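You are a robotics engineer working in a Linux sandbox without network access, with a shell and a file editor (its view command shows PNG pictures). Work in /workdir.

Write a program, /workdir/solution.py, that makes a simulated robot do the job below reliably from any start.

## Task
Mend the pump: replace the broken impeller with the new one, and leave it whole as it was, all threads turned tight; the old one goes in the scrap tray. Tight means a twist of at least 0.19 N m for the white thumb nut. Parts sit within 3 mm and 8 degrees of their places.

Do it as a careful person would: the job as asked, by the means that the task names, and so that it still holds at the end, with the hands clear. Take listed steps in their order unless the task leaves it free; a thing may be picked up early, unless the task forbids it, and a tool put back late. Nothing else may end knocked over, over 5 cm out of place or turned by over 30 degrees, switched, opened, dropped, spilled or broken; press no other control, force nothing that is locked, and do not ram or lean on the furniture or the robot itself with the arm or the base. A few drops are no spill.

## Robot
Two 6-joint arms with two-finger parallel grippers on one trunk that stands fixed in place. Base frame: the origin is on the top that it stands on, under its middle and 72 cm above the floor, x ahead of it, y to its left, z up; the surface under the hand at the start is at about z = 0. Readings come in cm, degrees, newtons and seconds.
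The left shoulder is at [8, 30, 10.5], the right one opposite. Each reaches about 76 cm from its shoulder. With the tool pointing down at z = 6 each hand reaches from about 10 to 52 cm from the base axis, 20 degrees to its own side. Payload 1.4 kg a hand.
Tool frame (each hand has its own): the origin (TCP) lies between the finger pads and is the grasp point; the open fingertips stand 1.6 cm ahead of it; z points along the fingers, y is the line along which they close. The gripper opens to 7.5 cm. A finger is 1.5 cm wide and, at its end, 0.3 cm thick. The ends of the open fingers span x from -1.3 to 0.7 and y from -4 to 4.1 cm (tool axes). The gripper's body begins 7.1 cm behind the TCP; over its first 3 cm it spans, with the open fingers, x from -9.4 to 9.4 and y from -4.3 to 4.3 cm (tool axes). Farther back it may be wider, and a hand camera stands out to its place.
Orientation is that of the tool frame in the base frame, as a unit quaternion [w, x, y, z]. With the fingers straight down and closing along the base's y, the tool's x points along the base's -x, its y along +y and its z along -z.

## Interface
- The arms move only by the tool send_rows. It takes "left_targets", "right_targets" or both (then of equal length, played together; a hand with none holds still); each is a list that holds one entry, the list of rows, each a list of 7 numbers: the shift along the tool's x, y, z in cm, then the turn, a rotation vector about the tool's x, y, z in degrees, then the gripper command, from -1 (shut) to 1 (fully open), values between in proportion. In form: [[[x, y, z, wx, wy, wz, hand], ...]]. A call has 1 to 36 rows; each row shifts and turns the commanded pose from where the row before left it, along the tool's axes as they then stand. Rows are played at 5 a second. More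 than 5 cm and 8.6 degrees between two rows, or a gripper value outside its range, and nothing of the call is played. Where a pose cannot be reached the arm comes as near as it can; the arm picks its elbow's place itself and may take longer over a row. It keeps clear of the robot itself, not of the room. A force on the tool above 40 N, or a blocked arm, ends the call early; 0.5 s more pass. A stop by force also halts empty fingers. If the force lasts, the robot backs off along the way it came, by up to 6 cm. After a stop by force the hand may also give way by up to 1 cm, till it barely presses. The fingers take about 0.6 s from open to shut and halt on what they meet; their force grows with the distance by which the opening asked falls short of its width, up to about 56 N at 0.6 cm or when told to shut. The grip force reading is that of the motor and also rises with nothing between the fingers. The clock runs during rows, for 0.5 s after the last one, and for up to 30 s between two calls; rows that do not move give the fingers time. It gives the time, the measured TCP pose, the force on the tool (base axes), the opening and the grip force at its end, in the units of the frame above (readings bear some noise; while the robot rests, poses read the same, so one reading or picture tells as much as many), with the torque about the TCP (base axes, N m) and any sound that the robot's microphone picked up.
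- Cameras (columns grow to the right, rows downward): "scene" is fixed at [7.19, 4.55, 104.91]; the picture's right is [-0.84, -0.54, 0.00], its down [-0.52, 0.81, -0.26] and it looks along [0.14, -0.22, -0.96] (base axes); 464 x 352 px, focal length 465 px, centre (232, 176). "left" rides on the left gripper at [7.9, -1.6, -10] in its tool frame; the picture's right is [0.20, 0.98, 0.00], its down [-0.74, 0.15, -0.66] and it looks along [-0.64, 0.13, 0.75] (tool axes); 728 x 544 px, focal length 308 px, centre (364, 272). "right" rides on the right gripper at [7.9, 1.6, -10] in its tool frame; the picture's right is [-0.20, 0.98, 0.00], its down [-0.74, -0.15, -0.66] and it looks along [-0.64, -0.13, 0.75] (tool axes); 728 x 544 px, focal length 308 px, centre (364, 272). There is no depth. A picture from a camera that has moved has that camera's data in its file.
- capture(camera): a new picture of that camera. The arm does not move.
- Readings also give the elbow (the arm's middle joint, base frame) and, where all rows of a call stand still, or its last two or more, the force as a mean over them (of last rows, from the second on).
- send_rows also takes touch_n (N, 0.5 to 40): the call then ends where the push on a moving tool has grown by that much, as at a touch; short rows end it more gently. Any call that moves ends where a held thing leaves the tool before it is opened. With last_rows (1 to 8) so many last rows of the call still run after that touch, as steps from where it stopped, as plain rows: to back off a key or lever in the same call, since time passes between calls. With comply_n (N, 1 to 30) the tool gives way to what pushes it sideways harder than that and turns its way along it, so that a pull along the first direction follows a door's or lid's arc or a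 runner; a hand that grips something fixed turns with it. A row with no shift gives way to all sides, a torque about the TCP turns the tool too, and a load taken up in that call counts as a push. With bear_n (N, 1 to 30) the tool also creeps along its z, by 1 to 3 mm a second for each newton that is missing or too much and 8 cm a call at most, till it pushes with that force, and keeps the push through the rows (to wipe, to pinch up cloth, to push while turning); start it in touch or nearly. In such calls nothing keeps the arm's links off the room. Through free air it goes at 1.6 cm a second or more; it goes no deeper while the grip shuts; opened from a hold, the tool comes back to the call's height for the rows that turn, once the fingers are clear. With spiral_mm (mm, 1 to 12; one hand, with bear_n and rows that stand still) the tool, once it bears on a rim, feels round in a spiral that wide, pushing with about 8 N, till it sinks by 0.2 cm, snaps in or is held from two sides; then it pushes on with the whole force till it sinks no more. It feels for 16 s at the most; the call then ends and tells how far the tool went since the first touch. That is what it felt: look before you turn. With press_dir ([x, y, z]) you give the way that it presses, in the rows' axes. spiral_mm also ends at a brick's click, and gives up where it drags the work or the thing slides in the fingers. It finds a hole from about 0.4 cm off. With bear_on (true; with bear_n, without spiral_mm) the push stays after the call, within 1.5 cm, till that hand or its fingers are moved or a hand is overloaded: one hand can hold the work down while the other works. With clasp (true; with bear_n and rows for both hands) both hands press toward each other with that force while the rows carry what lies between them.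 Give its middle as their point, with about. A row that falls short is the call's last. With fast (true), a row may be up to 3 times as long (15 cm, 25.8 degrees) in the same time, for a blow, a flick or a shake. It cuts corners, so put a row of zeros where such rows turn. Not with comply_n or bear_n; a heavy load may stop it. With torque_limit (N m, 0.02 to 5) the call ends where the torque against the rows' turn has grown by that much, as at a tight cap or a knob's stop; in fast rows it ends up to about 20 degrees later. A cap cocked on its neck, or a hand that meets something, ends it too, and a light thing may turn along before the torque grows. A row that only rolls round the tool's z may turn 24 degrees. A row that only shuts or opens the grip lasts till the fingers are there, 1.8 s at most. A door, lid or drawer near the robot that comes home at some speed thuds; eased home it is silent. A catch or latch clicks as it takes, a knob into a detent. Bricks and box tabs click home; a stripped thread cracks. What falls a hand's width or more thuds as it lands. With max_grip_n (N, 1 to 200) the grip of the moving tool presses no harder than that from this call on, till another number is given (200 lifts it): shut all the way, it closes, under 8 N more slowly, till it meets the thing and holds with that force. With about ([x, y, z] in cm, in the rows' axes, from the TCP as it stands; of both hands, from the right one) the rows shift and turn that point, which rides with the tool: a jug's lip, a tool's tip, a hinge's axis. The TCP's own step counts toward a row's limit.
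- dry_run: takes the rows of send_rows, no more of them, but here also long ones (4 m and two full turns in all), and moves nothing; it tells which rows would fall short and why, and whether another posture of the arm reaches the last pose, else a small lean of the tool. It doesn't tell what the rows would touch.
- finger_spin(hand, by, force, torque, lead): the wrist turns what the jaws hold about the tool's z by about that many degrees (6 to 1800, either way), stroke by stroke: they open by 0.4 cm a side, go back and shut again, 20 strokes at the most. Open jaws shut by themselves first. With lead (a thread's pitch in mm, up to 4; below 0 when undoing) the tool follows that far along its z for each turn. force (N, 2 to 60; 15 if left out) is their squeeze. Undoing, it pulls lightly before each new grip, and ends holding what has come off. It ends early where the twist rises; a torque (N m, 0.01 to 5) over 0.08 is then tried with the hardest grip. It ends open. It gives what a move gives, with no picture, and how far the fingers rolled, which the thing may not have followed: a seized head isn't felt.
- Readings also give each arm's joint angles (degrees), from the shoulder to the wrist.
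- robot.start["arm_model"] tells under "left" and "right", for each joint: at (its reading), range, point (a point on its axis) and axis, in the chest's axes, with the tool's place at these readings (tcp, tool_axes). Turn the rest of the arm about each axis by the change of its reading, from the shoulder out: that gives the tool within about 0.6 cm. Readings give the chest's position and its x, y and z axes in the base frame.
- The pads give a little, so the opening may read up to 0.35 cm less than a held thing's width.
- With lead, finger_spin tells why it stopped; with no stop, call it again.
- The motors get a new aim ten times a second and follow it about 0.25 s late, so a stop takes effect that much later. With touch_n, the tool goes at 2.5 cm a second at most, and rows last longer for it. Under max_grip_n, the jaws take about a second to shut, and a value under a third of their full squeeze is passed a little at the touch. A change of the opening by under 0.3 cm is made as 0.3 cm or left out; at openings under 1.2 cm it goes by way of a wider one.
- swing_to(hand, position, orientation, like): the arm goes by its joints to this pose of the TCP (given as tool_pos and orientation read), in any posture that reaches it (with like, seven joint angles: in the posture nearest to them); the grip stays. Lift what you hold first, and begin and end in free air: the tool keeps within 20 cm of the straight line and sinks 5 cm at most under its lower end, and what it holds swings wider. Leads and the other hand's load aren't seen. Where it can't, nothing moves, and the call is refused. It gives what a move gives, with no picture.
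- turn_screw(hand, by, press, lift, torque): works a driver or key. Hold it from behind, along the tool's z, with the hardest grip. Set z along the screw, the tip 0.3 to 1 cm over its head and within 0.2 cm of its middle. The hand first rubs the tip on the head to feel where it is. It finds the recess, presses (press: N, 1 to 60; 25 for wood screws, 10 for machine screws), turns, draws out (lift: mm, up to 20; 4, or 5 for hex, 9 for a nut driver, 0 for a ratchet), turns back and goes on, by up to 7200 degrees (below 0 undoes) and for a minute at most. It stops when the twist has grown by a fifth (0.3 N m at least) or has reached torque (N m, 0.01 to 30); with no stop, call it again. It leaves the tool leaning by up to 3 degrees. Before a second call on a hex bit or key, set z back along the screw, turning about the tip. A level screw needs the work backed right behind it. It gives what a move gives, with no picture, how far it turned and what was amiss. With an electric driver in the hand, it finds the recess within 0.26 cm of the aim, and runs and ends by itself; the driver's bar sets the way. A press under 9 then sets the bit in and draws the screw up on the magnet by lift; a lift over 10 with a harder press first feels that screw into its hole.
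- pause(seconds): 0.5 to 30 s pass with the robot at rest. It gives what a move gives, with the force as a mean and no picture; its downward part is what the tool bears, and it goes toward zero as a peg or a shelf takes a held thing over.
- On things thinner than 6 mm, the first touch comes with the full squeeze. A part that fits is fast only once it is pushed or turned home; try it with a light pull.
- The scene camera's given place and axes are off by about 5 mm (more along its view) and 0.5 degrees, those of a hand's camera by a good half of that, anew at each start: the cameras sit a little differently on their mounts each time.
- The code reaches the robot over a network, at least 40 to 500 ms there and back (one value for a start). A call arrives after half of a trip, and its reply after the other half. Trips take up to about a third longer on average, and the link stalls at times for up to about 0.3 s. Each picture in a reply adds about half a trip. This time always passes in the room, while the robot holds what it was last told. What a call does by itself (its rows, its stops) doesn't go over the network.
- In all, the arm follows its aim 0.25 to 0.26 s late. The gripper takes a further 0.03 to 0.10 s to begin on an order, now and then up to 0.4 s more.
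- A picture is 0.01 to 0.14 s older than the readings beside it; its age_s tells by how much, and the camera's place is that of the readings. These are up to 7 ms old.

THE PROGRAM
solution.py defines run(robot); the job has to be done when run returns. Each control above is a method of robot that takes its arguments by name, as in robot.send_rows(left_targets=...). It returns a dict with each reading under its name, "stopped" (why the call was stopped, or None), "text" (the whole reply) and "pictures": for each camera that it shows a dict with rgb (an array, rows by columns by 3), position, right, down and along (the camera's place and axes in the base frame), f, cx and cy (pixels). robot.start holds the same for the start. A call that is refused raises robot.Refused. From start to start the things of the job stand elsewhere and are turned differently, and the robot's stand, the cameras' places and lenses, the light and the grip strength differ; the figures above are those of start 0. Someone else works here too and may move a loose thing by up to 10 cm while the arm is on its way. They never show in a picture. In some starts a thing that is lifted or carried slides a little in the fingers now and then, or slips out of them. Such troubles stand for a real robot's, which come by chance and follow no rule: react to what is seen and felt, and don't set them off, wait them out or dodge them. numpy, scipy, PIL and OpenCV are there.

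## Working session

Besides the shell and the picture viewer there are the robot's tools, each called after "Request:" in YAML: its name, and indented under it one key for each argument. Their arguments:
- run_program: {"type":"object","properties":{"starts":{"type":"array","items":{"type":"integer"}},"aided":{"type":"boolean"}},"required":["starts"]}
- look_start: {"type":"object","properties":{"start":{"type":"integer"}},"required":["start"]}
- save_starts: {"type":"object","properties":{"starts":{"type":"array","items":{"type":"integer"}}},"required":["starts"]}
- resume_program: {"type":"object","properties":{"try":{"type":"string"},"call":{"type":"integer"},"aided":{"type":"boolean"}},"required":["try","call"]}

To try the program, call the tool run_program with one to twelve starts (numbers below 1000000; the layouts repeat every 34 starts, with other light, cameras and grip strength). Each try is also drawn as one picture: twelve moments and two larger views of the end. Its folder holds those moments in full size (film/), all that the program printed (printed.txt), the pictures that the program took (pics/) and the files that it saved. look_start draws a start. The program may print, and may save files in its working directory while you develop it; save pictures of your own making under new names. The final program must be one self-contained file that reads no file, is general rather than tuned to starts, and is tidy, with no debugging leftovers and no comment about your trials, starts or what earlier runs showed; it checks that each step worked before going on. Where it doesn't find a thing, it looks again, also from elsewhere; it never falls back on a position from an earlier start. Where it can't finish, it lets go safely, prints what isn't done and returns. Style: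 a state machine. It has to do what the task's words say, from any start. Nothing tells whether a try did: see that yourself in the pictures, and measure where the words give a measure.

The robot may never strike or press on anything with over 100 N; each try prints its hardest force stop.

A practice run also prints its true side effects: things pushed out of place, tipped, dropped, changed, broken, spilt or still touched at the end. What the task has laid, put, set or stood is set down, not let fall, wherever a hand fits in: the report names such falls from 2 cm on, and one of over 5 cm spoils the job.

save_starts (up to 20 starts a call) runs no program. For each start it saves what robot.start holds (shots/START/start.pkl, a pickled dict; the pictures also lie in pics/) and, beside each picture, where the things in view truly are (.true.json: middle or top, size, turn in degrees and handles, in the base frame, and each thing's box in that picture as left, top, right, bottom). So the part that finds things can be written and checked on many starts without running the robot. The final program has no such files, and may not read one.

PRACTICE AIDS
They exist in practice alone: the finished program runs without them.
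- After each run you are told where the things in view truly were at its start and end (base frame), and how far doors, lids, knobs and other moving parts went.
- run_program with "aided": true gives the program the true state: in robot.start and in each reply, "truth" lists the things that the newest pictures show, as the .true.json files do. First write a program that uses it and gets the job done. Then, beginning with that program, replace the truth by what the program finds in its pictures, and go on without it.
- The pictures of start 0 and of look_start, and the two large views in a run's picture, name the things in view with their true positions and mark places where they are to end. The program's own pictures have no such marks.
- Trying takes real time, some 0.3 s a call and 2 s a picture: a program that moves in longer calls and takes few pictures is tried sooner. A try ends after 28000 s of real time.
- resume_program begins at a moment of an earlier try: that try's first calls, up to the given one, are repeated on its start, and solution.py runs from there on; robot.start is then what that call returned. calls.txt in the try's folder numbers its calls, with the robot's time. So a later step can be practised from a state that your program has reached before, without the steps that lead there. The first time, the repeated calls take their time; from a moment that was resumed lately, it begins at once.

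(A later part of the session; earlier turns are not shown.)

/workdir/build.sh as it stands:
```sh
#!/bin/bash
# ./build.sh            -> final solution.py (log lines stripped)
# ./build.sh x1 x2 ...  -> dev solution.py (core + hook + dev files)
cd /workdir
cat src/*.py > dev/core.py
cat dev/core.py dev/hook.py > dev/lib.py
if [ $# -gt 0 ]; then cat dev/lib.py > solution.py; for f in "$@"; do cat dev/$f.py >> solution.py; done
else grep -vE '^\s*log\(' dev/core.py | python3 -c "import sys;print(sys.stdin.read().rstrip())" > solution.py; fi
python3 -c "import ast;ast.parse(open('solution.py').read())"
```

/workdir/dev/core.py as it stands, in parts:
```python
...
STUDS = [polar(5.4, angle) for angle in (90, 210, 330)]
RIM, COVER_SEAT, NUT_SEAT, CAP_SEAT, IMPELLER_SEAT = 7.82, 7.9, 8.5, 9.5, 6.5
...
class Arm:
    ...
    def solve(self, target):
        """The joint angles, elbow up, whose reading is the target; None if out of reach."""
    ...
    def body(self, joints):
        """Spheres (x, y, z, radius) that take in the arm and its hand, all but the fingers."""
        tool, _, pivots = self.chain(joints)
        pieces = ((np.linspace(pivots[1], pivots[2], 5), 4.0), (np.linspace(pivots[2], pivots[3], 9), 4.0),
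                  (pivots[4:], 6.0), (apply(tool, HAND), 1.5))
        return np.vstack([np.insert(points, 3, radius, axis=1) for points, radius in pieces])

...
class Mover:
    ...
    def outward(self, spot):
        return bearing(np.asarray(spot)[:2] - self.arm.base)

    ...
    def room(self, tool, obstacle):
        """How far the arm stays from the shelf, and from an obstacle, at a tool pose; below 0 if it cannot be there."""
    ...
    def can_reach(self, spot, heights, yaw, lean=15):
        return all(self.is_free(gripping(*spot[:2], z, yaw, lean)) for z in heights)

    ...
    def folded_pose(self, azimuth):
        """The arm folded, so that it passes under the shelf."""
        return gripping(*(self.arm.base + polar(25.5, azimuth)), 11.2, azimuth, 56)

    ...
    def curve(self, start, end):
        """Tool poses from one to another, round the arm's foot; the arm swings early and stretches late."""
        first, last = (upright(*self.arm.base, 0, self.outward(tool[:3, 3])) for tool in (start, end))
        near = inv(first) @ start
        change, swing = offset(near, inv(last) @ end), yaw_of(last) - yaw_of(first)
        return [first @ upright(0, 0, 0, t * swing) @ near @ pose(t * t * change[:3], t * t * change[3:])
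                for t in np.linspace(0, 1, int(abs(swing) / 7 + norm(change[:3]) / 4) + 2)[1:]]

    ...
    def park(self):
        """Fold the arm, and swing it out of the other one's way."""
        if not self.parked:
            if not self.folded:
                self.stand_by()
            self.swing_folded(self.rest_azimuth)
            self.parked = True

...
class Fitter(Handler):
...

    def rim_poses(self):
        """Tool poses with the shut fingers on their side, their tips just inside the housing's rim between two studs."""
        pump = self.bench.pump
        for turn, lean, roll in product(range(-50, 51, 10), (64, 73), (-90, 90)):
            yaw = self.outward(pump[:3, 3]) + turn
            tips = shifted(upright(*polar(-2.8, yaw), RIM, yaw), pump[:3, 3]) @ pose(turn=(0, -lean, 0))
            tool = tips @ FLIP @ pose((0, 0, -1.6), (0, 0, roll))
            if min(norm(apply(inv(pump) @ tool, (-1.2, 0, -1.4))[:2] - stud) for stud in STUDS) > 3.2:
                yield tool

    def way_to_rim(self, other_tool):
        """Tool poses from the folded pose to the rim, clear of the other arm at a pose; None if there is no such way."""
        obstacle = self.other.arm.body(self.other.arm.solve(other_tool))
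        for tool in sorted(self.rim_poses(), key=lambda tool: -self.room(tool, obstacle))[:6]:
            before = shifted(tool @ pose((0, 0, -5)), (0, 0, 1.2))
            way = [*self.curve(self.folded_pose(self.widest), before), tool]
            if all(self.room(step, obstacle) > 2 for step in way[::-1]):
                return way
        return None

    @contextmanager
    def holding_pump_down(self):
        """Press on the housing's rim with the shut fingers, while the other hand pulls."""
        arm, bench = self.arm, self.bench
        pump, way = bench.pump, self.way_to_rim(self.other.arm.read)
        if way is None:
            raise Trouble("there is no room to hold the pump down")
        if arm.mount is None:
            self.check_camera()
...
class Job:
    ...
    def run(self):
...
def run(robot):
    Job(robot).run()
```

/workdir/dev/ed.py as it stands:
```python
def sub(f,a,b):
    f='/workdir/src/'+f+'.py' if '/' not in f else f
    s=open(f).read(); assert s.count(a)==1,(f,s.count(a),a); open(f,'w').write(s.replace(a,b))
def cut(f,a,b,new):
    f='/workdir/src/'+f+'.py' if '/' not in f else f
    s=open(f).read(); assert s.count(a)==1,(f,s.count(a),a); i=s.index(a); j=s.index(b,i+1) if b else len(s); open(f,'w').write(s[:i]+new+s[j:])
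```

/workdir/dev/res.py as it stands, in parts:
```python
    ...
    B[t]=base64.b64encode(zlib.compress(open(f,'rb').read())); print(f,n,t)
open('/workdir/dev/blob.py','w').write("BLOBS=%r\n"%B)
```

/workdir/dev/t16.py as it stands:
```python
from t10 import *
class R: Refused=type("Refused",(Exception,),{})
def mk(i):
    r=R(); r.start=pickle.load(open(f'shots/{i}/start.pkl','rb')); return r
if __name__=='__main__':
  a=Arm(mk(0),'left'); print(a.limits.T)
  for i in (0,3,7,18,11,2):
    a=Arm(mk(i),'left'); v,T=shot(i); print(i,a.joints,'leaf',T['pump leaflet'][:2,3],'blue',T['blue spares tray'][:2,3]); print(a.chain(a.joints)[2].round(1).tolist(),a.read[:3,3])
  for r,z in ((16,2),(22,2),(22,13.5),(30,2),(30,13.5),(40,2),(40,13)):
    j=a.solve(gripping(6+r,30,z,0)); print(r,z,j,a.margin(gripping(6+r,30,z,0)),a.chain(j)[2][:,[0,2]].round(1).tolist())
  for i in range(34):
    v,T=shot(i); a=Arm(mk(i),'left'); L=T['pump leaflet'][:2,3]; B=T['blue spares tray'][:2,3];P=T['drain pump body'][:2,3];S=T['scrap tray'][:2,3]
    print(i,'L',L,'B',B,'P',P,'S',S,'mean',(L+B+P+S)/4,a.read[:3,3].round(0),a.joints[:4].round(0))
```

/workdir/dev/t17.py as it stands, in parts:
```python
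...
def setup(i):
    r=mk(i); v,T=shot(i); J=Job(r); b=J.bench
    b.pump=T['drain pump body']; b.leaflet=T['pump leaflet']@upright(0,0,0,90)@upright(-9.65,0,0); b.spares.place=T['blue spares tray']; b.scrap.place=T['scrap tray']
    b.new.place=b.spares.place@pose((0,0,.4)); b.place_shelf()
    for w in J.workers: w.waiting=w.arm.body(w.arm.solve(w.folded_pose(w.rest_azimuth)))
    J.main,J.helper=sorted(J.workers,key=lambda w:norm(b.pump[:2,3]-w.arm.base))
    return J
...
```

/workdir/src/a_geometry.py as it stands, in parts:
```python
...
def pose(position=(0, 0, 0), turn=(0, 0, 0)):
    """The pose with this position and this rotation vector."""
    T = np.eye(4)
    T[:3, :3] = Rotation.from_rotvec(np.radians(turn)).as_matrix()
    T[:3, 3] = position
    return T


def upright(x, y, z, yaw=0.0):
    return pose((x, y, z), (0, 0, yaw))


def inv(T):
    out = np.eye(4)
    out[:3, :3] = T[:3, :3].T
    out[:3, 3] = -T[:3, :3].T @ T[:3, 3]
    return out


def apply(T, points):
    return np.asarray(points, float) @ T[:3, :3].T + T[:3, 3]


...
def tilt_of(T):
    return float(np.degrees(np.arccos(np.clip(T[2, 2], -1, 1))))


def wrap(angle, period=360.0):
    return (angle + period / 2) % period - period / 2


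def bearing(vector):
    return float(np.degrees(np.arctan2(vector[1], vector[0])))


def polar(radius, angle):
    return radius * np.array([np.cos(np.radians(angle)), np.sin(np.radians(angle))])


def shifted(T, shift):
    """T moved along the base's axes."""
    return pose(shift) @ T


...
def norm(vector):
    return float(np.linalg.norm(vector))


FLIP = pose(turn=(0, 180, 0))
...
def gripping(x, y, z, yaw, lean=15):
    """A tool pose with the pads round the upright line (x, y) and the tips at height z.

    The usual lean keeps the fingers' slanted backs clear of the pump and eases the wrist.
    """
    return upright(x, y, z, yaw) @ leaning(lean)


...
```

```bash
cd /workdir && cat > /tmp/e3.py <<'E'
import sys; sys.path.insert(0,'/workdir/dev')
from ed import *
cut('f3_fitter','    def rim_poses(self):','    @contextmanager','''    def way_to_rim(self, other_tool):
        """Tool poses that lay the shut fingers on the housing's rim, between two studs and clear of the other arm."""
        pump, obstacle = self.bench.pump, self.other.arm.body(self.other.arm.solve(other_tool))
        options = []
        for turn, lean, roll in product(range(-50, 51, 10), (64, 73), (-90, -72, 72, 90)):
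            yaw = self.outward(pump[:3, 3]) + turn
            tips = shifted(upright(*polar(-2.8, yaw), RIM, yaw), pump[:3, 3]) @ pose(turn=(0, -lean, 0))
            tool = tips @ FLIP @ pose((0, 0, -1.6), (0, 0, roll))
            aside = min(norm(apply(inv(pump) @ tool, (-1.2, 0, -1.4))[:2] - stud) for stud in STUDS)
            if aside > 2.3 and (room := self.room(tool, obstacle)) > 2:
                options.append((min(room, 3.5) + 2 * min(aside, 3.5) + abs(roll) / 90, tool))
        for _, tool in sorted(options, key=lambda option: -option[0]):
            way = self.curve(self.folded_pose(self.widest), shifted(tool @ pose((0, 0, -5)), (0, 0, 1.2)))
            if all(self.room(step, obstacle) > 2 for step in way[::-1]):
                return [*way, tool]
        return None

''')
E
python3 /tmp/e3.py; ./build.sh xa; python3 --version; cat > dev/t28.py <<'E'
from t17 import *
rng=np.random.default_rng(0)
for i in range(34):
    J=setup(i); b=J.bench; m,h=J.main,J.helper; P0=b.pump; t=time.time(); o=f'{i} {m.arm.side[0]} {P0[:2,3].round(0)}'
    for k in range(6):
        b.pump=P0@upright(*rng.normal(0,1.0*(k>0),2),0,rng.normal(0,6*(k>0))); P=b.pump[:2,3]
        for roll in m.ROLLS:
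            yaw=m.outward(P)+roll
            if not m.can_reach(P,(9.8,13.3),yaw): continue
            tool=gripping(*P,9.8,yaw); way=h.way_to_rim(tool)
            if way:
                T=way[-1]; ob=m.arm.body(m.arm.solve(tool))
                o+=f' | {roll:3d} t{wrap(bearing(T[:2,2])-h.outward(P)):3.0f} l{180-tilt_of(T):.0f} r{h.room(T,ob):.1f}'; break
        else: o+=' | NONE'
    print(o,f'{time.time()-t:.0f}s',flush=True)
E
python3 dev/t28.py
```

```text
Python 3.13.15
0 r [ 22. -16.] |   0 t  0 l73 r3.8 |   0 t  0 l73 r3.8 |   0 t-10 l73 r3.7 |   0 t  0 l73 r3.7 |   0 t-10 l73 r3.5 |   0 t  0 l73 r3.7 2s
1 r [18. -6.] |   0 t-40 l73 r3.7 |   0 t-40 l73 r3.7 |   0 t-50 l73 r3.8 |   0 t-40 l73 r3.8 |   0 t-40 l73 r3.7 |   0 t-40 l73 r3.6 1s
2 l [15.  2.] |   0 t 30 l73 r3.8 |   0 t 30 l73 r3.8 |   0 t 30 l73 r3.7 |   0 t 30 l73 r3.6 |   0 t 30 l73 r3.6 |   0 t 30 l73 r3.8 1s
3 r [27. -7.] |   0 t-50 l73 r3.4 |   0 t-50 l73 r3.5 |   0 t-50 l73 r3.5 |   0 t-50 l73 r3.4 |   0 t-40 l73 r3.4 |   0 t-50 l73 r3.4 1s
4 r [ 23. -14.] |   0 t  0 l73 r3.8 |   0 t  0 l73 r3.7 |   0 t  0 l73 r3.9 |   0 t  0 l73 r3.8 |   0 t  0 l73 r3.8 |   0 t  0 l73 r3.7 1s
5 r [18. -5.] |   0 t-50 l73 r3.6 |   0 t-40 l73 r3.8 |   0 t-50 l73 r3.6 |   0 t-50 l73 r3.6 |   0 t-40 l73 r3.8 |   0 t-50 l73 r3.5 1s
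6 r [20. -4.] |   0 t-20 l73 r3.4 |   0 t-20 l73 r3.4 |   0 t-10 l73 r3.3 |   0 t-10 l73 r3.4 |   0 t-10 l73 r3.4 |   0 t-10 l73 r3.4 1s
7 r [ 30. -14.] |   0 t  0 l73 r3.5 |   0 t  0 l73 r3.7 |   0 t  0 l73 r3.2 |   0 t  0 l73 r3.2 |   0 t  0 l73 r3.2 |   0 t  0 l73 r3.4 2s
8 l [24. 20.] |   0 t  0 l73 r3.9 |   0 t  0 l73 r4.0 |   0 t  0 l73 r3.9 |   0 t  0 l73 r3.9 |   0 t  0 l73 r3.9 |   0 t  0 l73 r3.9 1s
9 r [19. -4.] |   0 t-50 l73 r3.8 |   0 t-50 l73 r3.8 |   0 t-50 l73 r3.8 |   0 t-50 l73 r3.8 |   0 t-50 l73 r3.8 |   0 t-50 l73 r3.6 1s
10 r [26. -8.] |   0 t-10 l73 r3.6 |   0 t-10 l73 r3.6 |   0 t-10 l73 r3.6 |   0 t  0 l73 r3.7 |   0 t-10 l73 r3.7 |   0 t-10 l73 r3.6 1s
11 r [ 24. -13.] |   0 t 10 l73 r3.9 |   0 t-30 l73 r3.4 |   0 t-30 l73 r3.3 |   0 t-30 l73 r3.3 |   0 t 10 l73 r3.3 |   0 t-30 l73 r3.3 1s
12 r [ 32. -15.] |   0 t  0 l73 r3.0 |   0 t  0 l73 r2.9 |   0 t  0 l73 r2.9 |   0 t  0 l73 r2.8 |   0 t  0 l73 r3.2 |   0 t  0 l73 r2.9 1s
13 r [ 27. -12.] |   0 t-20 l73 r3.5 |   0 t-20 l73 r3.4 |   0 t-20 l73 r3.5 |   0 t-20 l73 r3.6 |   0 t-20 l73 r3.6 |   0 t-20 l73 r3.5 1s
14 r [25. -7.] |   0 t-10 l73 r3.5 |   0 t-10 l73 r3.5 |   0 t-10 l73 r3.6 |   0 t  0 l73 r3.7 |   0 t-10 l73 r3.6 |   0 t  0 l73 r3.7 1s
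15 r [ 29. -15.] |   0 t-30 l73 r3.5 |   0 t-30 l73 r3.5 |   0 t-40 l73 r3.4 |   0 t-30 l73 r3.5 |   0 t  0 l73 r3.6 |   0 t-40 l73 r3.4 1s
16 r [ 30. -12.] |   0 t  0 l73 r3.6 |   0 t  0 l73 r3.5 |   0 t  0 l73 r3.5 |   0 t  0 l73 r3.9 |   0 t  0 l73 r3.6 |   0 t  0 l73 r3.4 1s
17 l [35. 19.] |   0 t 20 l73 r3.9 |   0 t 20 l73 r4.0 |   0 t 10 l73 r3.5 |   0 t 20 l73 r4.0 |   0 t 20 l73 r3.8 |   0 t 20 l73 r3.9 1s
18 r [32. -6.] |   0 t-20 l73 r3.7 |   0 t-20 l73 r3.7 |   0 t-20 l73 r3.7 |   0 t-20 l73 r3.7 |   0 t-20 l73 r3.7 |   0 t-20 l73 r3.6 2s
19 r [ 23. -17.] |   0 t  0 l73 r3.9 |   0 t  0 l73 r3.7 |   0 t  0 l73 r3.9 |   0 t  0 l73 r4.0 |   0 t  0 l73 r4.0 |   0 t  0 l73 r3.9 2s
20 r [21. -8.] |   0 t  0 l73 r3.5 |   0 t 10 l73 r3.4 |   0 t 10 l73 r3.4 |   0 t  0 l73 r3.5 |   0 t  0 l73 r3.6 |   0 t  0 l73 r3.6 1s
21 r [ 21. -12.] |   0 t  0 l73 r3.6 |   0 t  0 l73 r3.6 |   0 t  0 l73 r3.6 |   0 t  0 l73 r3.6 |   0 t  0 l73 r3.6 |   0 t  0 l73 r3.7 1s
22 r [18. -3.] |   0 t-20 l73 r3.4 |   0 t-10 l73 r3.4 |   0 t-40 l73 r3.6 |   0 t-10 l73 r3.4 |   0 t-20 l73 r3.4 |   0 t-40 l73 r3.7 1s
23 r [ 22. -10.] |   0 t  0 l73 r3.6 |   0 t  0 l73 r3.7 |   0 t  0 l73 r3.6 |   0 t  0 l73 r3.7 |   0 t  0 l73 r3.5 |   0 t  0 l73 r3.6 1s
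24 r [31. -9.] |   0 t-50 l73 r3.4 |   0 t-30 l73 r3.5 |   0 t-30 l73 r3.5 |   0 t-30 l73 r3.5 |   0 t-40 l73 r3.4 |   0 t-50 l73 r3.4 1s
25 r [ 27. -13.] |   0 t-30 l73 r3.5 |   0 t-30 l73 r3.4 |   0 t-30 l73 r3.5 |   0 t-30 l73 r3.4 |   0 t-20 l73 r3.6 |   0 t-30 l73 r3.4 1s
26 l [16. 14.] |   0 t 10 l73 r3.4 |   0 t 10 l73 r3.3 |   0 t 10 l73 r2.7 |   0 t 10 l73 r2.7 |   0 t 10 l73 r2.7 |   0 t 50 l73 r3.6 1s
27 r [26. -8.] |   0 t-10 l73 r3.6 |   0 t-10 l73 r3.6 |   0 t-10 l73 r3.6 |   0 t-10 l73 r3.5 |   0 t-10 l73 r3.5 |   0 t-10 l73 r3.6 2s
28 r [25. -5.] |   0 t-10 l73 r3.5 |   0 t-10 l73 r3.6 |   0 t-10 l73 r3.5 |   0 t-10 l73 r3.5 |   0 t-10 l73 r3.7 |   0 t-10 l73 r3.5 1s
29 r [22. -5.] |   0 t-50 l73 r3.7 |   0 t-50 l73 r3.5 |   0 t-50 l73 r3.5 |   0 t-40 l73 r3.5 |   0 t-50 l73 r3.7 |   0 t-50 l73 r3.8 1s
30 l [30. 18.] |   0 t 10 l73 r3.8 |   0 t 10 l73 r3.6 |   0 t 10 l73 r3.8 |   0 t 10 l73 r3.7 |   0 t 10 l73 r3.7 |   0 t 10 l73 r3.8 2s
31 r [26. -4.] |   0 t-50 l73 r3.5 |   0 t-20 l73 r3.5 |   0 t-50 l73 r3.5 |   0 t-50 l73 r3.4 |   0 t-20 l73 r3.5 |   0 t-50 l73 r3.5 1s
32 r [ 19. -10.] |   0 t  0 l73 r3.2 |   0 t  0 l73 r3.5 |   0 t  0 l73 r3.2 |   0 t  0 l73 r3.5 |   0 t  0 l73 r3.5 |   0 t  0 l73 r3.5 1s
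33 r [ 36. -16.] |   0 t-20 l73 r3.4 |   0 t-20 l73 r3.7 |   0 t-20 l73 r3.7 |   0 t-20 l73 r3.8 |   0 t-20 l73 r3.3 |   0 t-20 l73 r3.3 1s
```

```bash
cd /workdir && cat > dev/exp.py <<'E'
def experiment(job,robot):
    def stop():
        for w in job.workers: w.park()
        print('smoke done',job.main.arm.reply['clock'])
    job.take_off_nut=stop
    job.run()
E
./build.sh exp xa
```

```text
(no output)
```

Request:
run_program:
  starts: [340,342,344,348,349,353,357,361,366,372,60,34]
  aided: true

```text
start 340: the program crashed; ended at 0 s after 0 calls; force stops 0; side effects: none; picture: runs/021_start340/film.png
truly, at the start (base frame, cm): drain pump body middle [21.7, -16.0, 5.2], turned -35.0 degrees; new impeller middle [24.2, 13.2, 1.9], turned -74.0 degrees; grey pump cover middle [22.3, -15.1, 10.0], turned -35.0 degrees; orange shaft cap middle [21.7, -16.0, 10.3], turned -35.0 degrees; white thumb nut middle [24.8, -11.6, 9.2], turned -35.0 degrees; white thumb nut middle [16.3, -15.5, 9.2], turned -35.0 degrees; white thumb nut middle [23.9, -20.9, 9.2], turned -35.0 degrees; broken impeller middle [21.7, -16.0, 8.0], turned -35.0 degrees; scrap tray middle [22.7, -38.0, 1.3], turned -75.0 degrees; pump leaflet middle [58.2, -14.3, 13.3], turned -92.0 degrees; blue spares tray middle [24.2, 13.2, 0.6], turned -74.0 degrees
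truly, at the end (base frame, cm): drain pump body middle [21.7, -16.0, 5.2], turned -35.0 degrees; new impeller middle [24.2, 13.2, 1.9], turned -74.0 degrees; grey pump cover middle [22.3, -15.1, 10.0], turned -35.0 degrees; orange shaft cap middle [21.7, -16.0, 10.3], turned -35.0 degrees; white thumb nut middle [24.8, -11.6, 9.2], turned -35.0 degrees; white thumb nut middle [16.3, -15.5, 9.2], turned -35.0 degrees; white thumb nut middle [23.9, -20.9, 9.2], turned -35.0 degrees; broken impeller middle [21.7, -16.0, 8.0], turned -35.0 degrees; scrap tray middle [22.7, -38.0, 1.3], turned -75.0 degrees; pump leaflet middle [58.2, -14.3, 13.3], turned -92.0 degrees; blue spares tray middle [24.2, 13.2, 0.6], turned -74.0 degrees
Traceback (most recent call last):
  File "solution.py", line 2127, in run
    try: experiment(job,robot) if 'experiment' in globals() else job.run()
         ~~~~~~~~~~^^^^^^^^^^^
  File "solution.py", line 2101, in experiment
    job.run()
    ~~~~~~~^^
  File "solution.py", line 1814, in run
    log("STATE", self)
    ~~~^^^^^^^^^^^^^^^
  File "solution.py", line 2083, in log
    print(f"== {x.state.__name__} #{_N[0]} t={x.main.arm.reply['clock']}"); checkpoint(x,x.state.__name__,False)
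                                                                            ~~~~~~~~~~^^^^^^^^^^^^^^^^^^^^^^^^^^
  File "solution.py", line 2090, in checkpoint
    _pk.dump((obj,_N[0]),open(f'state_{_N[0]:03d}_{tag}.pk','wb'))
    ~~~~~~~~^^^^^^^^^^^^^^^^^^^^^^^^^^^^^^^^^^^^^^^^^^^^^^^^^^^^^^
AttributeError: Can't get local object 'experiment.<locals>.stop'

start 342: the program crashed; ended at 0 s after 0 calls; force stops 0; side effects: none; picture: runs/021_start342/film.png
truly, at the start (base frame, cm): drain pump body middle [14.9, 2.3, 5.2], turned -85.0 degrees; new impeller middle [23.6, 34.0, 1.9], turned -91.0 degrees; grey pump cover middle [16.0, 2.4, 10.0], turned -85.0 degrees; orange shaft cap middle [14.9, 2.3, 10.3], turned -85.0 degrees; white thumb nut middle [20.3, 2.7, 9.2], turned -85.0 degrees; white thumb nut middle [11.8, 6.7, 9.2], turned -85.0 degrees; white thumb nut middle [12.6, -2.6, 9.2], turned -85.0 degrees; scrap tray top [25.0, -21.9, 0.4], turned -102.0 degrees; scrap tray middle [25.0, -21.9, 1.3], turned -102.0 degrees; blue spares tray middle [23.6, 34.0, 0.6], turned -91.0 degrees; pump leaflet middle [57.6, 4.4, 13.3], turned -99.0 degrees
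truly, at the end (base frame, cm): drain pump body middle [14.9, 2.3, 5.2], turned -85.0 degrees; new impeller middle [23.6, 34.0, 1.9], turned -91.0 degrees; grey pump cover middle [16.0, 2.4, 10.0], turned -85.0 degrees; orange shaft cap middle [14.9, 2.3, 10.3], turned -85.0 degrees; white thumb nut middle [20.3, 2.7, 9.2], turned -85.0 degrees; white thumb nut middle [11.8, 6.7, 9.2], turned -85.0 degrees; white thumb nut middle [12.6, -2.6, 9.2], turned -85.0 degrees; scrap tray top [25.0, -21.9, 0.4], turned -102.0 degrees; scrap tray middle [25.0, -21.9, 1.3], turned -102.0 degrees; blue spares tray middle [23.6, 34.0, 0.6], turned -91.0 degrees; pump leaflet middle [57.6, 4.4, 13.3], turned -99.0 degrees
Traceback (most recent call last):
  File "solution.py", line 2127, in run
    try: experiment(job,robot) if 'experiment' in globals() else job.run()
         ~~~~~~~~~~^^^^^^^^^^^
  File "solution.py", line 2101, in experiment
    job.run()
    ~~~~~~~^^
  File "solution.py", line 1814, in run
    log("STATE", self)
    ~~~^^^^^^^^^^^^^^^
  File "solution.py", line 2083, in log
    print(f"== {x.state.__name__} #{_N[0]} t={x.main.arm.reply['clock']}"); checkpoint(x,x.state.__name__,False)
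                                                                            ~~~~~~~~~~^^^^^^^^^^^^^^^^^^^^^^^^^^
  File "solution.py", line 2090, in checkpoint
    _pk.dump((obj,_N[0]),open(f'state_{_N[0]:03d}_{tag}.pk','wb'))
    ~~~~~~~~^^^^^^^^^^^^^^^^^^^^^^^^^^^^^^^^^^^^^^^^^^^^^^^^^^^^^^
AttributeError: Can't get local object 'experiment.<locals>.stop'

start 344: the program crashed; ended at 0 s after 0 calls; force stops 0; side effects: none; picture: runs/021_start344/film.png
truly, at the start (base frame, cm): drain pump body middle [23.1, -13.9, 5.2], turned -132.0 degrees; new impeller middle [25.8, 14.2, 1.9], turned -107.0 degrees; grey pump cover middle [23.9, -14.6, 10.0], turned -132.0 degrees; white thumb nut middle [27.1, -17.5, 9.2], turned -132.0 degrees; white thumb nut middle [24.3, -8.6, 9.2], turned -132.0 degrees; white thumb nut middle [18.0, -15.5, 9.2], turned -132.0 degrees; scrap tray top [23.9, -41.5, 0.4], turned -112.0 degrees; blue spares tray middle [25.8, 14.2, 0.6], turned -107.0 degrees; pump leaflet middle [57.5, -15.8, 13.3], turned -86.0 degrees; scrap tray middle [23.9, -41.5, 1.3], turned -112.0 degrees
truly, at the end (base frame, cm): drain pump body middle [23.1, -13.9, 5.2], turned -132.0 degrees; new impeller middle [25.8, 14.2, 1.9], turned -107.0 degrees; grey pump cover middle [23.9, -14.6, 10.0], turned -132.0 degrees; white thumb nut middle [27.1, -17.5, 9.2], turned -132.0 degrees; white thumb nut middle [24.3, -8.6, 9.2], turned -132.0 degrees; white thumb nut middle [18.0, -15.5, 9.2], turned -132.0 degrees; scrap tray top [23.9, -41.5, 0.4], turned -112.0 degrees; blue spares tray middle [25.8, 14.2, 0.6], turned -107.0 degrees; pump leaflet middle [57.5, -15.8, 13.3], turned -86.0 degrees; scrap tray middle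 [23.9, -41.5, 1.3], turned -112.0 degrees
Traceback (most recent call last):
  File "solution.py", line 2127, in run
    try: experiment(job,robot) if 'experiment' in globals() else job.run()
         ~~~~~~~~~~^^^^^^^^^^^
  File "solution.py", line 2101, in experiment
    job.run()
    ~~~~~~~^^
  File "solution.py", line 1814, in run
    log("STATE", self)
    ~~~^^^^^^^^^^^^^^^
  File "solution.py", line 2083, in log
    print(f"== {x.state.__name__} #{_N[0]} t={x.main.arm.reply['clock']}"); checkpoint(x,x.state.__name__,False)
                                                                            ~~~~~~~~~~^^^^^^^^^^^^^^^^^^^^^^^^^^
  File "solution.py", line 2090, in checkpoint
    _pk.dump((obj,_N[0]),open(f'state_{_N[0]:03d}_{tag}.pk','wb'))
    ~~~~~~~~^^^^^^^^^^^^^^^^^^^^^^^^^^^^^^^^^^^^^^^^^^^^^^^^^^^^^^
AttributeError: Can't get local object 'experiment.<locals>.stop'

start 348: the program crashed; ended at 0 s after 0 calls; force stops 0; side effects: none; picture: runs/021_start348/film.png
truly, at the start (base frame, cm): drain pump body middle [24.1, 19.6, 5.2], turned -26.0 degrees; new impeller middle [25.7, 44.4, 1.9], turned -100.0 degrees; grey pump cover middle [24.6, 20.6, 10.0], turned -26.0 degrees; orange shaft cap middle [24.1, 19.6, 10.3], turned -26.0 degrees; white thumb nut middle [26.5, 24.4, 9.2], turned -26.0 degrees; white thumb nut middle [18.7, 19.2, 9.2], turned -26.0 degrees; white thumb nut middle [27.2, 15.1, 9.2], turned -26.0 degrees; scrap tray top [23.9, -9.6, 0.4], turned -118.0 degrees; pump leaflet middle [59.7, 16.6, 13.3], turned -86.0 degrees; blue spares tray middle [25.7, 44.4, 0.6], turned -100.0 degrees; scrap tray middle [23.9, -9.6, 1.3], turned -118.0 degrees
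truly, at the end (base frame, cm): drain pump body middle [24.1, 19.6, 5.2], turned -26.0 degrees; new impeller middle [25.7, 44.4, 1.9], turned -100.0 degrees; grey pump cover middle [24.6, 20.6, 10.0], turned -26.0 degrees; orange shaft cap middle [24.1, 19.6, 10.3], turned -26.0 degrees; white thumb nut middle [26.5, 24.4, 9.2], turned -26.0 degrees; white thumb nut middle [18.7, 19.2, 9.2], turned -26.0 degrees; white thumb nut middle [27.2, 15.1, 9.2], turned -26.0 degrees; scrap tray top [23.9, -9.6, 0.4], turned -118.0 degrees; pump leaflet middle [59.7, 16.6, 13.3], turned -86.0 degrees; blue spares tray middle [25.7, 44.4, 0.6], turned -100.0 degrees; scrap tray middle [23.9, -9.6, 1.3], turned -118.0 degrees
Traceback (most recent call last):
  File "solution.py", line 2127, in run
    try: experiment(job,robot) if 'experiment' in globals() else job.run()
         ~~~~~~~~~~^^^^^^^^^^^
  File "solution.py", line 2101, in experiment
    job.run()
    ~~~~~~~^^
  File "solution.py", line 1814, in run
    log("STATE", self)
    ~~~^^^^^^^^^^^^^^^
  File "solution.py", line 2083, in log
    print(f"== {x.state.__name__} #{_N[0]} t={x.main.arm.reply['clock']}"); checkpoint(x,x.state.__name__,False)
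                                                                            ~~~~~~~~~~^^^^^^^^^^^^^^^^^^^^^^^^^^
  File "solution.py", line 2090, in checkpoint
    _pk.dump((obj,_N[0]),open(f'state_{_N[0]:03d}_{tag}.pk','wb'))
    ~~~~~~~~^^^^^^^^^^^^^^^^^^^^^^^^^^^^^^^^^^^^^^^^^^^^^^^^^^^^^^
AttributeError: Can't get local object 'experiment.<locals>.stop'

start 349: the program crashed; ended at 0 s after 0 calls; force stops 0; side effects: none; picture: runs/021_start349/film.png
truly, at the start (base frame, cm): drain pump body middle [19.3, -3.6, 5.2], turned -120.0 degrees; new impeller middle [25.1, 22.3, 1.9], turned -88.0 degrees; grey pump cover middle [20.2, -4.2, 10.0], turned -120.0 degrees; orange shaft cap middle [19.3, -3.6, 10.3], turned -120.0 degrees; white thumb nut middle [23.9, -6.3, 9.2], turned -120.0 degrees; white thumb nut middle [19.2, 1.8, 9.2], turned -120.0 degrees; white thumb nut middle [14.6, -6.4, 9.2], turned -120.0 degrees; scrap tray top [25.1, -32.2, 0.4], turned -74.0 degrees; blue spares tray middle [25.1, 22.3, 0.6], turned -88.0 degrees; scrap tray middle [25.1, -32.2, 1.3], turned -74.0 degrees; pump leaflet middle [58.3, -4.8, 13.3], turned -93.0 degrees
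truly, at the end (base frame, cm): drain pump body middle [19.3, -3.6, 5.2], turned -120.0 degrees; new impeller middle [25.1, 22.3, 1.9], turned -88.0 degrees; grey pump cover middle [20.2, -4.2, 10.0], turned -120.0 degrees; orange shaft cap middle [19.3, -3.6, 10.3], turned -120.0 degrees; white thumb nut middle [23.9, -6.3, 9.2], turned -120.0 degrees; white thumb nut middle [19.2, 1.8, 9.2], turned -120.0 degrees; white thumb nut middle [14.6, -6.4, 9.2], turned -120.0 degrees; scrap tray top [25.1, -32.2, 0.4], turned -74.0 degrees; blue spares tray middle [25.1, 22.3, 0.6], turned -88.0 degrees; scrap tray middle [25.1, -32.2, 1.3], turned -74.0 degrees; pump leaflet middle [58.3, -4.8, 13.3], turned -93.0 degrees
Traceback (most recent call last):
  File "solution.py", line 2127, in run
    try: experiment(job,robot) if 'experiment' in globals() else job.run()
         ~~~~~~~~~~^^^^^^^^^^^
  File "solution.py", line 2101, in experiment
    job.run()
    ~~~~~~~^^
  File "solution.py", line 1814, in run
    log("STATE", self)
    ~~~^^^^^^^^^^^^^^^
  File "solution.py", line 2083, in log
    print(f"== {x.state.__name__} #{_N[0]} t={x.main.arm.reply['clock']}"); checkpoint(x,x.state.__name__,False)
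                                                                            ~~~~~~~~~~^^^^^^^^^^^^^^^^^^^^^^^^^^
  File "solution.py", line 2090, in checkpoint
    _pk.dump((obj,_N[0]),open(f'state_{_N[0]:03d}_{tag}.pk','wb'))
    ~~~~~~~~^^^^^^^^^^^^^^^^^^^^^^^^^^^^^^^^^^^^^^^^^^^^^^^^^^^^^^
AttributeError: Can't get local object 'experiment.<locals>.stop'

start 353: the program crashed; ended at 0 s after 0 calls; force stops 0; side effects: none; picture: runs/021_start353/film.png
truly, at the start (base frame, cm): drain pump body middle [27.0, -11.5, 5.2], turned -81.0 degrees; new impeller middle [25.7, 13.4, 1.9], turned -89.0 degrees; grey pump cover middle [28.1, -11.4, 10.0], turned -81.0 degrees; orange shaft cap middle [27.0, -11.5, 10.3], turned -81.0 degrees; white thumb nut middle [32.3, -10.7, 9.2], turned -81.0 degrees; white thumb nut middle [23.6, -7.4, 9.2], turned -81.0 degrees; white thumb nut middle [25.1, -16.6, 9.2], turned -81.0 degrees; blue spares tray middle [25.7, 13.4, 0.6], turned -89.0 degrees; scrap tray middle [23.9, -41.2, 1.3], turned -79.0 degrees; pump leaflet middle [56.2, -12.2, 13.3], turned -95.0 degrees
truly, at the end (base frame, cm): drain pump body middle [27.0, -11.5, 5.2], turned -81.0 degrees; new impeller middle [25.7, 13.4, 1.9], turned -89.0 degrees; grey pump cover middle [28.1, -11.4, 10.0], turned -81.0 degrees; orange shaft cap middle [27.0, -11.5, 10.3], turned -81.0 degrees; white thumb nut middle [32.3, -10.7, 9.2], turned -81.0 degrees; white thumb nut middle [23.6, -7.4, 9.2], turned -81.0 degrees; white thumb nut middle [25.1, -16.6, 9.2], turned -81.0 degrees; blue spares tray middle [25.7, 13.4, 0.6], turned -89.0 degrees; scrap tray middle [23.9, -41.2, 1.3], turned -79.0 degrees; pump leaflet middle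 [56.2, -12.2, 13.3], turned -95.0 degrees
Traceback (most recent call last):
  File "solution.py", line 2127, in run
    try: experiment(job,robot) if 'experiment' in globals() else job.run()
         ~~~~~~~~~~^^^^^^^^^^^
  File "solution.py", line 2101, in experiment
    job.run()
    ~~~~~~~^^
  File "solution.py", line 1814, in run
    log("STATE", self)
    ~~~^^^^^^^^^^^^^^^
  File "solution.py", line 2083, in log
    print(f"== {x.state.__name__} #{_N[0]} t={x.main.arm.reply['clock']}"); checkpoint(x,x.state.__name__,False)
                                                                            ~~~~~~~~~~^^^^^^^^^^^^^^^^^^^^^^^^^^
  File "solution.py", line 2090, in checkpoint
    _pk.dump((obj,_N[0]),open(f'state_{_N[0]:03d}_{tag}.pk','wb'))
    ~~~~~~~~^^^^^^^^^^^^^^^^^^^^^^^^^^^^^^^^^^^^^^^^^^^^^^^^^^^^^^
AttributeError: Can't get local object 'experiment.<locals>.stop'

start 357: the program crashed; ended at 0 s after 0 calls; force stops 0; side effects: none; picture: runs/021_start357/film.png
truly, at the start (base frame, cm): drain pump body middle [35.1, 18.8, 5.2], turned -113.0 degrees; new impeller middle [25.7, 44.4, 1.9], turned -78.0 degrees; grey pump cover middle [36.1, 18.4, 10.0], turned -113.0 degrees; orange shaft cap middle [35.1, 18.8, 10.3], turned -113.0 degrees; white thumb nut middle [40.0, 16.7, 9.2], turned -113.0 degrees; white thumb nut middle [34.4, 24.2, 9.2], turned -113.0 degrees; white thumb nut middle [30.7, 15.6, 9.2], turned -113.0 degrees; scrap tray top [25.8, -9.8, 0.4], turned -115.0 degrees; blue spares tray middle [25.7, 44.4, 0.6], turned -78.0 degrees; pump leaflet middle [59.4, 13.9, 13.3], turned -94.0 degrees; scrap tray middle [25.8, -9.8, 1.3], turned -115.0 degrees
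truly, at the end (base frame, cm): drain pump body middle [35.1, 18.8, 5.2], turned -113.0 degrees; new impeller middle [25.7, 44.4, 1.9], turned -78.0 degrees; grey pump cover middle [36.1, 18.4, 10.0], turned -113.0 degrees; orange shaft cap middle [35.1, 18.8, 10.3], turned -113.0 degrees; white thumb nut middle [40.0, 16.7, 9.2], turned -113.0 degrees; white thumb nut middle [34.4, 24.2, 9.2], turned -113.0 degrees; white thumb nut middle [30.7, 15.6, 9.2], turned -113.0 degrees; scrap tray top [25.8, -9.8, 0.4], turned -115.0 degrees; blue spares tray middle [25.7, 44.4, 0.6], turned -78.0 degrees; pump leaflet middle [59.4, 13.9, 13.3], turned -94.0 degrees; scrap tray middle [25.8, -9.8, 1.3], turned -115.0 degrees
Traceback (most recent call last):
  File "solution.py", line 2127, in run
    try: experiment(job,robot) if 'experiment' in globals() else job.run()
         ~~~~~~~~~~^^^^^^^^^^^
  File "solution.py", line 2101, in experiment
    job.run()
    ~~~~~~~^^
  File "solution.py", line 1814, in run
    log("STATE", self)
    ~~~^^^^^^^^^^^^^^^
  File "solution.py", line 2083, in log
    print(f"== {x.state.__name__} #{_N[0]} t={x.main.arm.reply['clock']}"); checkpoint(x,x.state.__name__,False)
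                                                                            ~~~~~~~~~~^^^^^^^^^^^^^^^^^^^^^^^^^^
  File "solution.py", line 2090, in checkpoint
    _pk.dump((obj,_N[0]),open(f'state_{_N[0]:03d}_{tag}.pk','wb'))
    ~~~~~~~~^^^^^^^^^^^^^^^^^^^^^^^^^^^^^^^^^^^^^^^^^^^^^^^^^^^^^^
AttributeError: Can't get local object 'experiment.<locals>.stop'

start 361: the program crashed; ended at 0 s after 0 calls; force stops 0; side effects: none; picture: runs/021_start361/film.png
truly, at the start (base frame, cm): drain pump body middle [21.3, -11.5, 5.2], turned -136.0 degrees; new impeller middle [23.8, 13.9, 1.9], turned -109.0 degrees; grey pump cover middle [22.0, -12.3, 10.0], turned -136.0 degrees; orange shaft cap middle [21.3, -11.5, 10.3], turned -136.0 degrees; white thumb nut middle [25.0, -15.3, 9.2], turned -136.0 degrees; white thumb nut middle [22.7, -6.3, 9.2], turned -136.0 degrees; white thumb nut middle [16.0, -12.8, 9.2], turned -136.0 degrees; blue spares tray middle [23.8, 13.9, 0.6], turned -109.0 degrees; scrap tray middle [24.8, -42.0, 1.3], turned -82.0 degrees; pump leaflet middle [57.7, -13.9, 13.3], turned -92.0 degrees
truly, at the end (base frame, cm): drain pump body middle [21.3, -11.5, 5.2], turned -136.0 degrees; new impeller middle [23.8, 13.9, 1.9], turned -109.0 degrees; grey pump cover middle [22.0, -12.3, 10.0], turned -136.0 degrees; orange shaft cap middle [21.3, -11.5, 10.3], turned -136.0 degrees; white thumb nut middle [25.0, -15.3, 9.2], turned -136.0 degrees; white thumb nut middle [22.7, -6.3, 9.2], turned -136.0 degrees; white thumb nut middle [16.0, -12.8, 9.2], turned -136.0 degrees; blue spares tray middle [23.8, 13.9, 0.6], turned -109.0 degrees; scrap tray middle [24.8, -42.0, 1.3], turned -82.0 degrees; pump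 leaflet middle [57.7, -13.9, 13.3], turned -92.0 degrees
Traceback (most recent call last):
  File "solution.py", line 2127, in run
    try: experiment(job,robot) if 'experiment' in globals() else job.run()
         ~~~~~~~~~~^^^^^^^^^^^
  File "solution.py", line 2101, in experiment
    job.run()
    ~~~~~~~^^
  File "solution.py", line 1814, in run
    log("STATE", self)
    ~~~^^^^^^^^^^^^^^^
  File "solution.py", line 2083, in log
    print(f"== {x.state.__name__} #{_N[0]} t={x.main.arm.reply['clock']}"); checkpoint(x,x.state.__name__,False)
                                                                            ~~~~~~~~~~^^^^^^^^^^^^^^^^^^^^^^^^^^
  File "solution.py", line 2090, in checkpoint
    _pk.dump((obj,_N[0]),open(f'state_{_N[0]:03d}_{tag}.pk','wb'))
    ~~~~~~~~^^^^^^^^^^^^^^^^^^^^^^^^^^^^^^^^^^^^^^^^^^^^^^^^^^^^^^
AttributeError: Can't get local object 'experiment.<locals>.stop'

start 366: the program crashed; ended at 0 s after 0 calls; force stops 0; side effects: none; picture: runs/021_start366/film.png
truly, at the start (base frame, cm): drain pump body middle [15.5, 14.2, 5.2], turned -154.0 degrees; new impeller middle [20.1, 37.7, 1.9], turned -89.0 degrees; grey pump cover middle [16.0, 13.3, 10.0], turned -154.0 degrees; orange shaft cap middle [15.5, 14.2, 10.3], turned -154.0 degrees; white thumb nut middle [17.9, 9.4, 9.2], turned -154.0 degrees; white thumb nut middle [18.5, 18.7, 9.2], turned -154.0 degrees; white thumb nut middle [10.2, 14.6, 9.2], turned -154.0 degrees; scrap tray top [18.9, -16.9, 0.4], turned -89.0 degrees; pump leaflet middle [52.7, 10.4, 13.3], turned -89.0 degrees; blue spares tray middle [20.1, 37.7, 0.6], turned -89.0 degrees; scrap tray middle [18.9, -16.9, 1.3], turned -89.0 degrees
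truly, at the end (base frame, cm): drain pump body middle [15.5, 14.2, 5.2], turned -154.0 degrees; new impeller middle [20.1, 37.7, 1.9], turned -89.0 degrees; grey pump cover middle [16.0, 13.3, 10.0], turned -154.0 degrees; orange shaft cap middle [15.5, 14.2, 10.3], turned -154.0 degrees; white thumb nut middle [17.9, 9.4, 9.2], turned -154.0 degrees; white thumb nut middle [18.5, 18.7, 9.2], turned -154.0 degrees; white thumb nut middle [10.2, 14.6, 9.2], turned -154.0 degrees; scrap tray top [18.9, -16.9, 0.4], turned -89.0 degrees; pump leaflet middle [52.7, 10.4, 13.3], turned -89.0 degrees; blue spares tray middle [20.1, 37.7, 0.6], turned -89.0 degrees; scrap tray middle [18.9, -16.9, 1.3], turned -89.0 degrees
Traceback (most recent call last):
  File "solution.py", line 2127, in run
    try: experiment(job,robot) if 'experiment' in globals() else job.run()
         ~~~~~~~~~~^^^^^^^^^^^
  File "solution.py", line 2101, in experiment
    job.run()
    ~~~~~~~^^
  File "solution.py", line 1814, in run
    log("STATE", self)
    ~~~^^^^^^^^^^^^^^^
  File "solution.py", line 2083, in log
    print(f"== {x.state.__name__} #{_N[0]} t={x.main.arm.reply['clock']}"); checkpoint(x,x.state.__name__,False)
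                                                                            ~~~~~~~~~~^^^^^^^^^^^^^^^^^^^^^^^^^^
  File "solution.py", line 2090, in checkpoint
    _pk.dump((obj,_N[0]),open(f'state_{_N[0]:03d}_{tag}.pk','wb'))
    ~~~~~~~~^^^^^^^^^^^^^^^^^^^^^^^^^^^^^^^^^^^^^^^^^^^^^^^^^^^^^^
AttributeError: Can't get local object 'experiment.<locals>.stop'

start 372: the program crashed; ended at 0 s after 0 calls; force stops 0; side effects: none; picture: runs/021_start372/film.png
truly, at the start (base frame, cm): drain pump body middle [18.7, -9.8, 5.2], turned -146.0 degrees; new impeller middle [25.3, 14.6, 1.9], turned -102.0 degrees; grey pump cover middle [19.3, -10.7, 10.0], turned -146.0 degrees; orange shaft cap middle [18.7, -9.8, 10.3], turned -146.0 degrees; white thumb nut middle [21.7, -14.2, 9.2], turned -146.0 degrees; white thumb nut middle [21.0, -4.9, 9.2], turned -146.0 degrees; white thumb nut middle [13.3, -10.2, 9.2], turned -146.0 degrees; scrap tray top [23.9, -41.1, 0.4], turned -86.0 degrees; blue spares tray middle [25.3, 14.6, 0.6], turned -102.0 degrees; scrap tray middle [23.9, -41.1, 1.3], turned -86.0 degrees; pump leaflet middle [58.6, -13.4, 13.3], turned -87.0 degrees
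truly, at the end (base frame, cm): drain pump body middle [18.7, -9.8, 5.2], turned -146.0 degrees; new impeller middle [25.3, 14.6, 1.9], turned -102.0 degrees; grey pump cover middle [19.3, -10.7, 10.0], turned -146.0 degrees; orange shaft cap middle [18.7, -9.8, 10.3], turned -146.0 degrees; white thumb nut middle [21.7, -14.2, 9.2], turned -146.0 degrees; white thumb nut middle [21.0, -4.9, 9.2], turned -146.0 degrees; white thumb nut middle [13.3, -10.2, 9.2], turned -146.0 degrees; scrap tray top [23.9, -41.1, 0.4], turned -86.0 degrees; blue spares tray middle [25.3, 14.6, 0.6], turned -102.0 degrees; scrap tray middle [23.9, -41.1, 1.3], turned -86.0 degrees; pump leaflet middle [58.6, -13.4, 13.3], turned -87.0 degrees
Traceback (most recent call last):
  File "solution.py", line 2127, in run
    try: experiment(job,robot) if 'experiment' in globals() else job.run()
         ~~~~~~~~~~^^^^^^^^^^^
  File "solution.py", line 2101, in experiment
    job.run()
    ~~~~~~~^^
  File "solution.py", line 1814, in run
    log("STATE", self)
    ~~~^^^^^^^^^^^^^^^
  File "solution.py", line 2083, in log
    print(f"== {x.state.__name__} #{_N[0]} t={x.main.arm.reply['clock']}"); checkpoint(x,x.state.__name__,False)
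                                                                            ~~~~~~~~~~^^^^^^^^^^^^^^^^^^^^^^^^^^
  File "solution.py", line 2090, in checkpoint
    _pk.dump((obj,_N[0]),open(f'state_{_N[0]:03d}_{tag}.pk','wb'))
    ~~~~~~~~^^^^^^^^^^^^^^^^^^^^^^^^^^^^^^^^^^^^^^^^^^^^^^^^^^^^^^
AttributeError: Can't get local object 'experiment.<locals>.stop'

start 60: the program crashed; ended at 0 s after 0 calls; force stops 0; side effects: none; picture: runs/021_start60/film.png
truly, at the start (base frame, cm): drain pump body middle [15.5, 14.2, 5.2], turned -154.0 degrees; new impeller middle [20.1, 37.7, 1.9], turned -89.0 degrees; grey pump cover middle [16.0, 13.3, 10.0], turned -154.0 degrees; white thumb nut middle [17.9, 9.4, 9.2], turned -154.0 degrees; white thumb nut middle [18.5, 18.7, 9.2], turned -154.0 degrees; white thumb nut middle [10.2, 14.6, 9.2], turned -154.0 degrees; scrap tray top [18.9, -16.9, 0.4], turned -89.0 degrees; pump leaflet middle [52.7, 10.4, 13.3], turned -89.0 degrees; blue spares tray middle [20.1, 37.7, 0.6], turned -89.0 degrees; scrap tray middle [18.9, -16.9, 1.3], turned -89.0 degrees
truly, at the end (base frame, cm): drain pump body middle [15.5, 14.2, 5.2], turned -154.0 degrees; new impeller middle [20.1, 37.7, 1.9], turned -89.0 degrees; grey pump cover middle [16.0, 13.3, 10.0], turned -154.0 degrees; white thumb nut middle [17.9, 9.4, 9.2], turned -154.0 degrees; white thumb nut middle [18.5, 18.7, 9.2], turned -154.0 degrees; white thumb nut middle [10.2, 14.6, 9.2], turned -154.0 degrees; scrap tray top [18.9, -16.9, 0.4], turned -89.0 degrees; pump leaflet middle [52.7, 10.4, 13.3], turned -89.0 degrees; blue spares tray middle [20.1, 37.7, 0.6], turned -89.0 degrees; scrap tray middle [18.9, -16.9, 1.3],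 turned -89.0 degrees
Traceback (most recent call last):
  File "solution.py", line 2127, in run
    try: experiment(job,robot) if 'experiment' in globals() else job.run()
         ~~~~~~~~~~^^^^^^^^^^^
  File "solution.py", line 2101, in experiment
    job.run()
    ~~~~~~~^^
  File "solution.py", line 1814, in run
    log("STATE", self)
    ~~~^^^^^^^^^^^^^^^
  File "solution.py", line 2083, in log
    print(f"== {x.state.__name__} #{_N[0]} t={x.main.arm.reply['clock']}"); checkpoint(x,x.state.__name__,False)
                                                                            ~~~~~~~~~~^^^^^^^^^^^^^^^^^^^^^^^^^^
  File "solution.py", line 2090, in checkpoint
    _pk.dump((obj,_N[0]),open(f'state_{_N[0]:03d}_{tag}.pk','wb'))
    ~~~~~~~~^^^^^^^^^^^^^^^^^^^^^^^^^^^^^^^^^^^^^^^^^^^^^^^^^^^^^^
AttributeError: Can't get local object 'experiment.<locals>.stop'

start 34: the program crashed; ended at 0 s after 0 calls; force stops 0; side effects: none; picture: runs/021_start34/film.png
truly, at the start (base frame, cm): drain pump body middle [21.7, -16.0, 5.2], turned -35.0 degrees; grey pump cover middle [22.3, -15.1, 10.0], turned -35.0 degrees; white thumb nut middle [24.8, -11.6, 9.2], turned -35.0 degrees; white thumb nut middle [16.3, -15.5, 9.2], turned -35.0 degrees; white thumb nut middle [23.9, -20.9, 9.2], turned -35.0 degrees; scrap tray top [22.7, -38.0, 0.4], turned -75.0 degrees; scrap tray middle [22.7, -38.0, 1.3], turned -75.0 degrees; pump leaflet middle [58.2, -14.3, 13.3], turned -92.0 degrees; blue spares tray middle [24.2, 13.2, 0.6], turned -74.0 degrees
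truly, at the end (base frame, cm): drain pump body middle [21.7, -16.0, 5.2], turned -35.0 degrees; grey pump cover middle [22.3, -15.1, 10.0], turned -35.0 degrees; white thumb nut middle [24.8, -11.6, 9.2], turned -35.0 degrees; white thumb nut middle [16.3, -15.5, 9.2], turned -35.0 degrees; white thumb nut middle [23.9, -20.9, 9.2], turned -35.0 degrees; scrap tray top [22.7, -38.0, 0.4], turned -75.0 degrees; scrap tray middle [22.7, -38.0, 1.3], turned -75.0 degrees; pump leaflet middle [58.2, -14.3, 13.3], turned -92.0 degrees; blue spares tray middle [24.2, 13.2, 0.6], turned -74.0 degrees
Traceback (most recent call last):
  File "solution.py", line 2127, in run
    try: experiment(job,robot) if 'experiment' in globals() else job.run()
         ~~~~~~~~~~^^^^^^^^^^^
  File "solution.py", line 2101, in experiment
    job.run()
    ~~~~~~~^^
  File "solution.py", line 1814, in run
    log("STATE", self)
    ~~~^^^^^^^^^^^^^^^
  File "solution.py", line 2083, in log
    print(f"== {x.state.__name__} #{_N[0]} t={x.main.arm.reply['clock']}"); checkpoint(x,x.state.__name__,False)
                                                                            ~~~~~~~~~~^^^^^^^^^^^^^^^^^^^^^^^^^^
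  File "solution.py", line 2090, in checkpoint
    _pk.dump((obj,_N[0]),open(f'state_{_N[0]:03d}_{tag}.pk','wb'))
    ~~~~~~~~^^^^^^^^^^^^^^^^^^^^^^^^^^^^^^^^^^^^^^^^^^^^^^^^^^^^^^
AttributeError: Can't get local object 'experiment.<locals>.stop'
```

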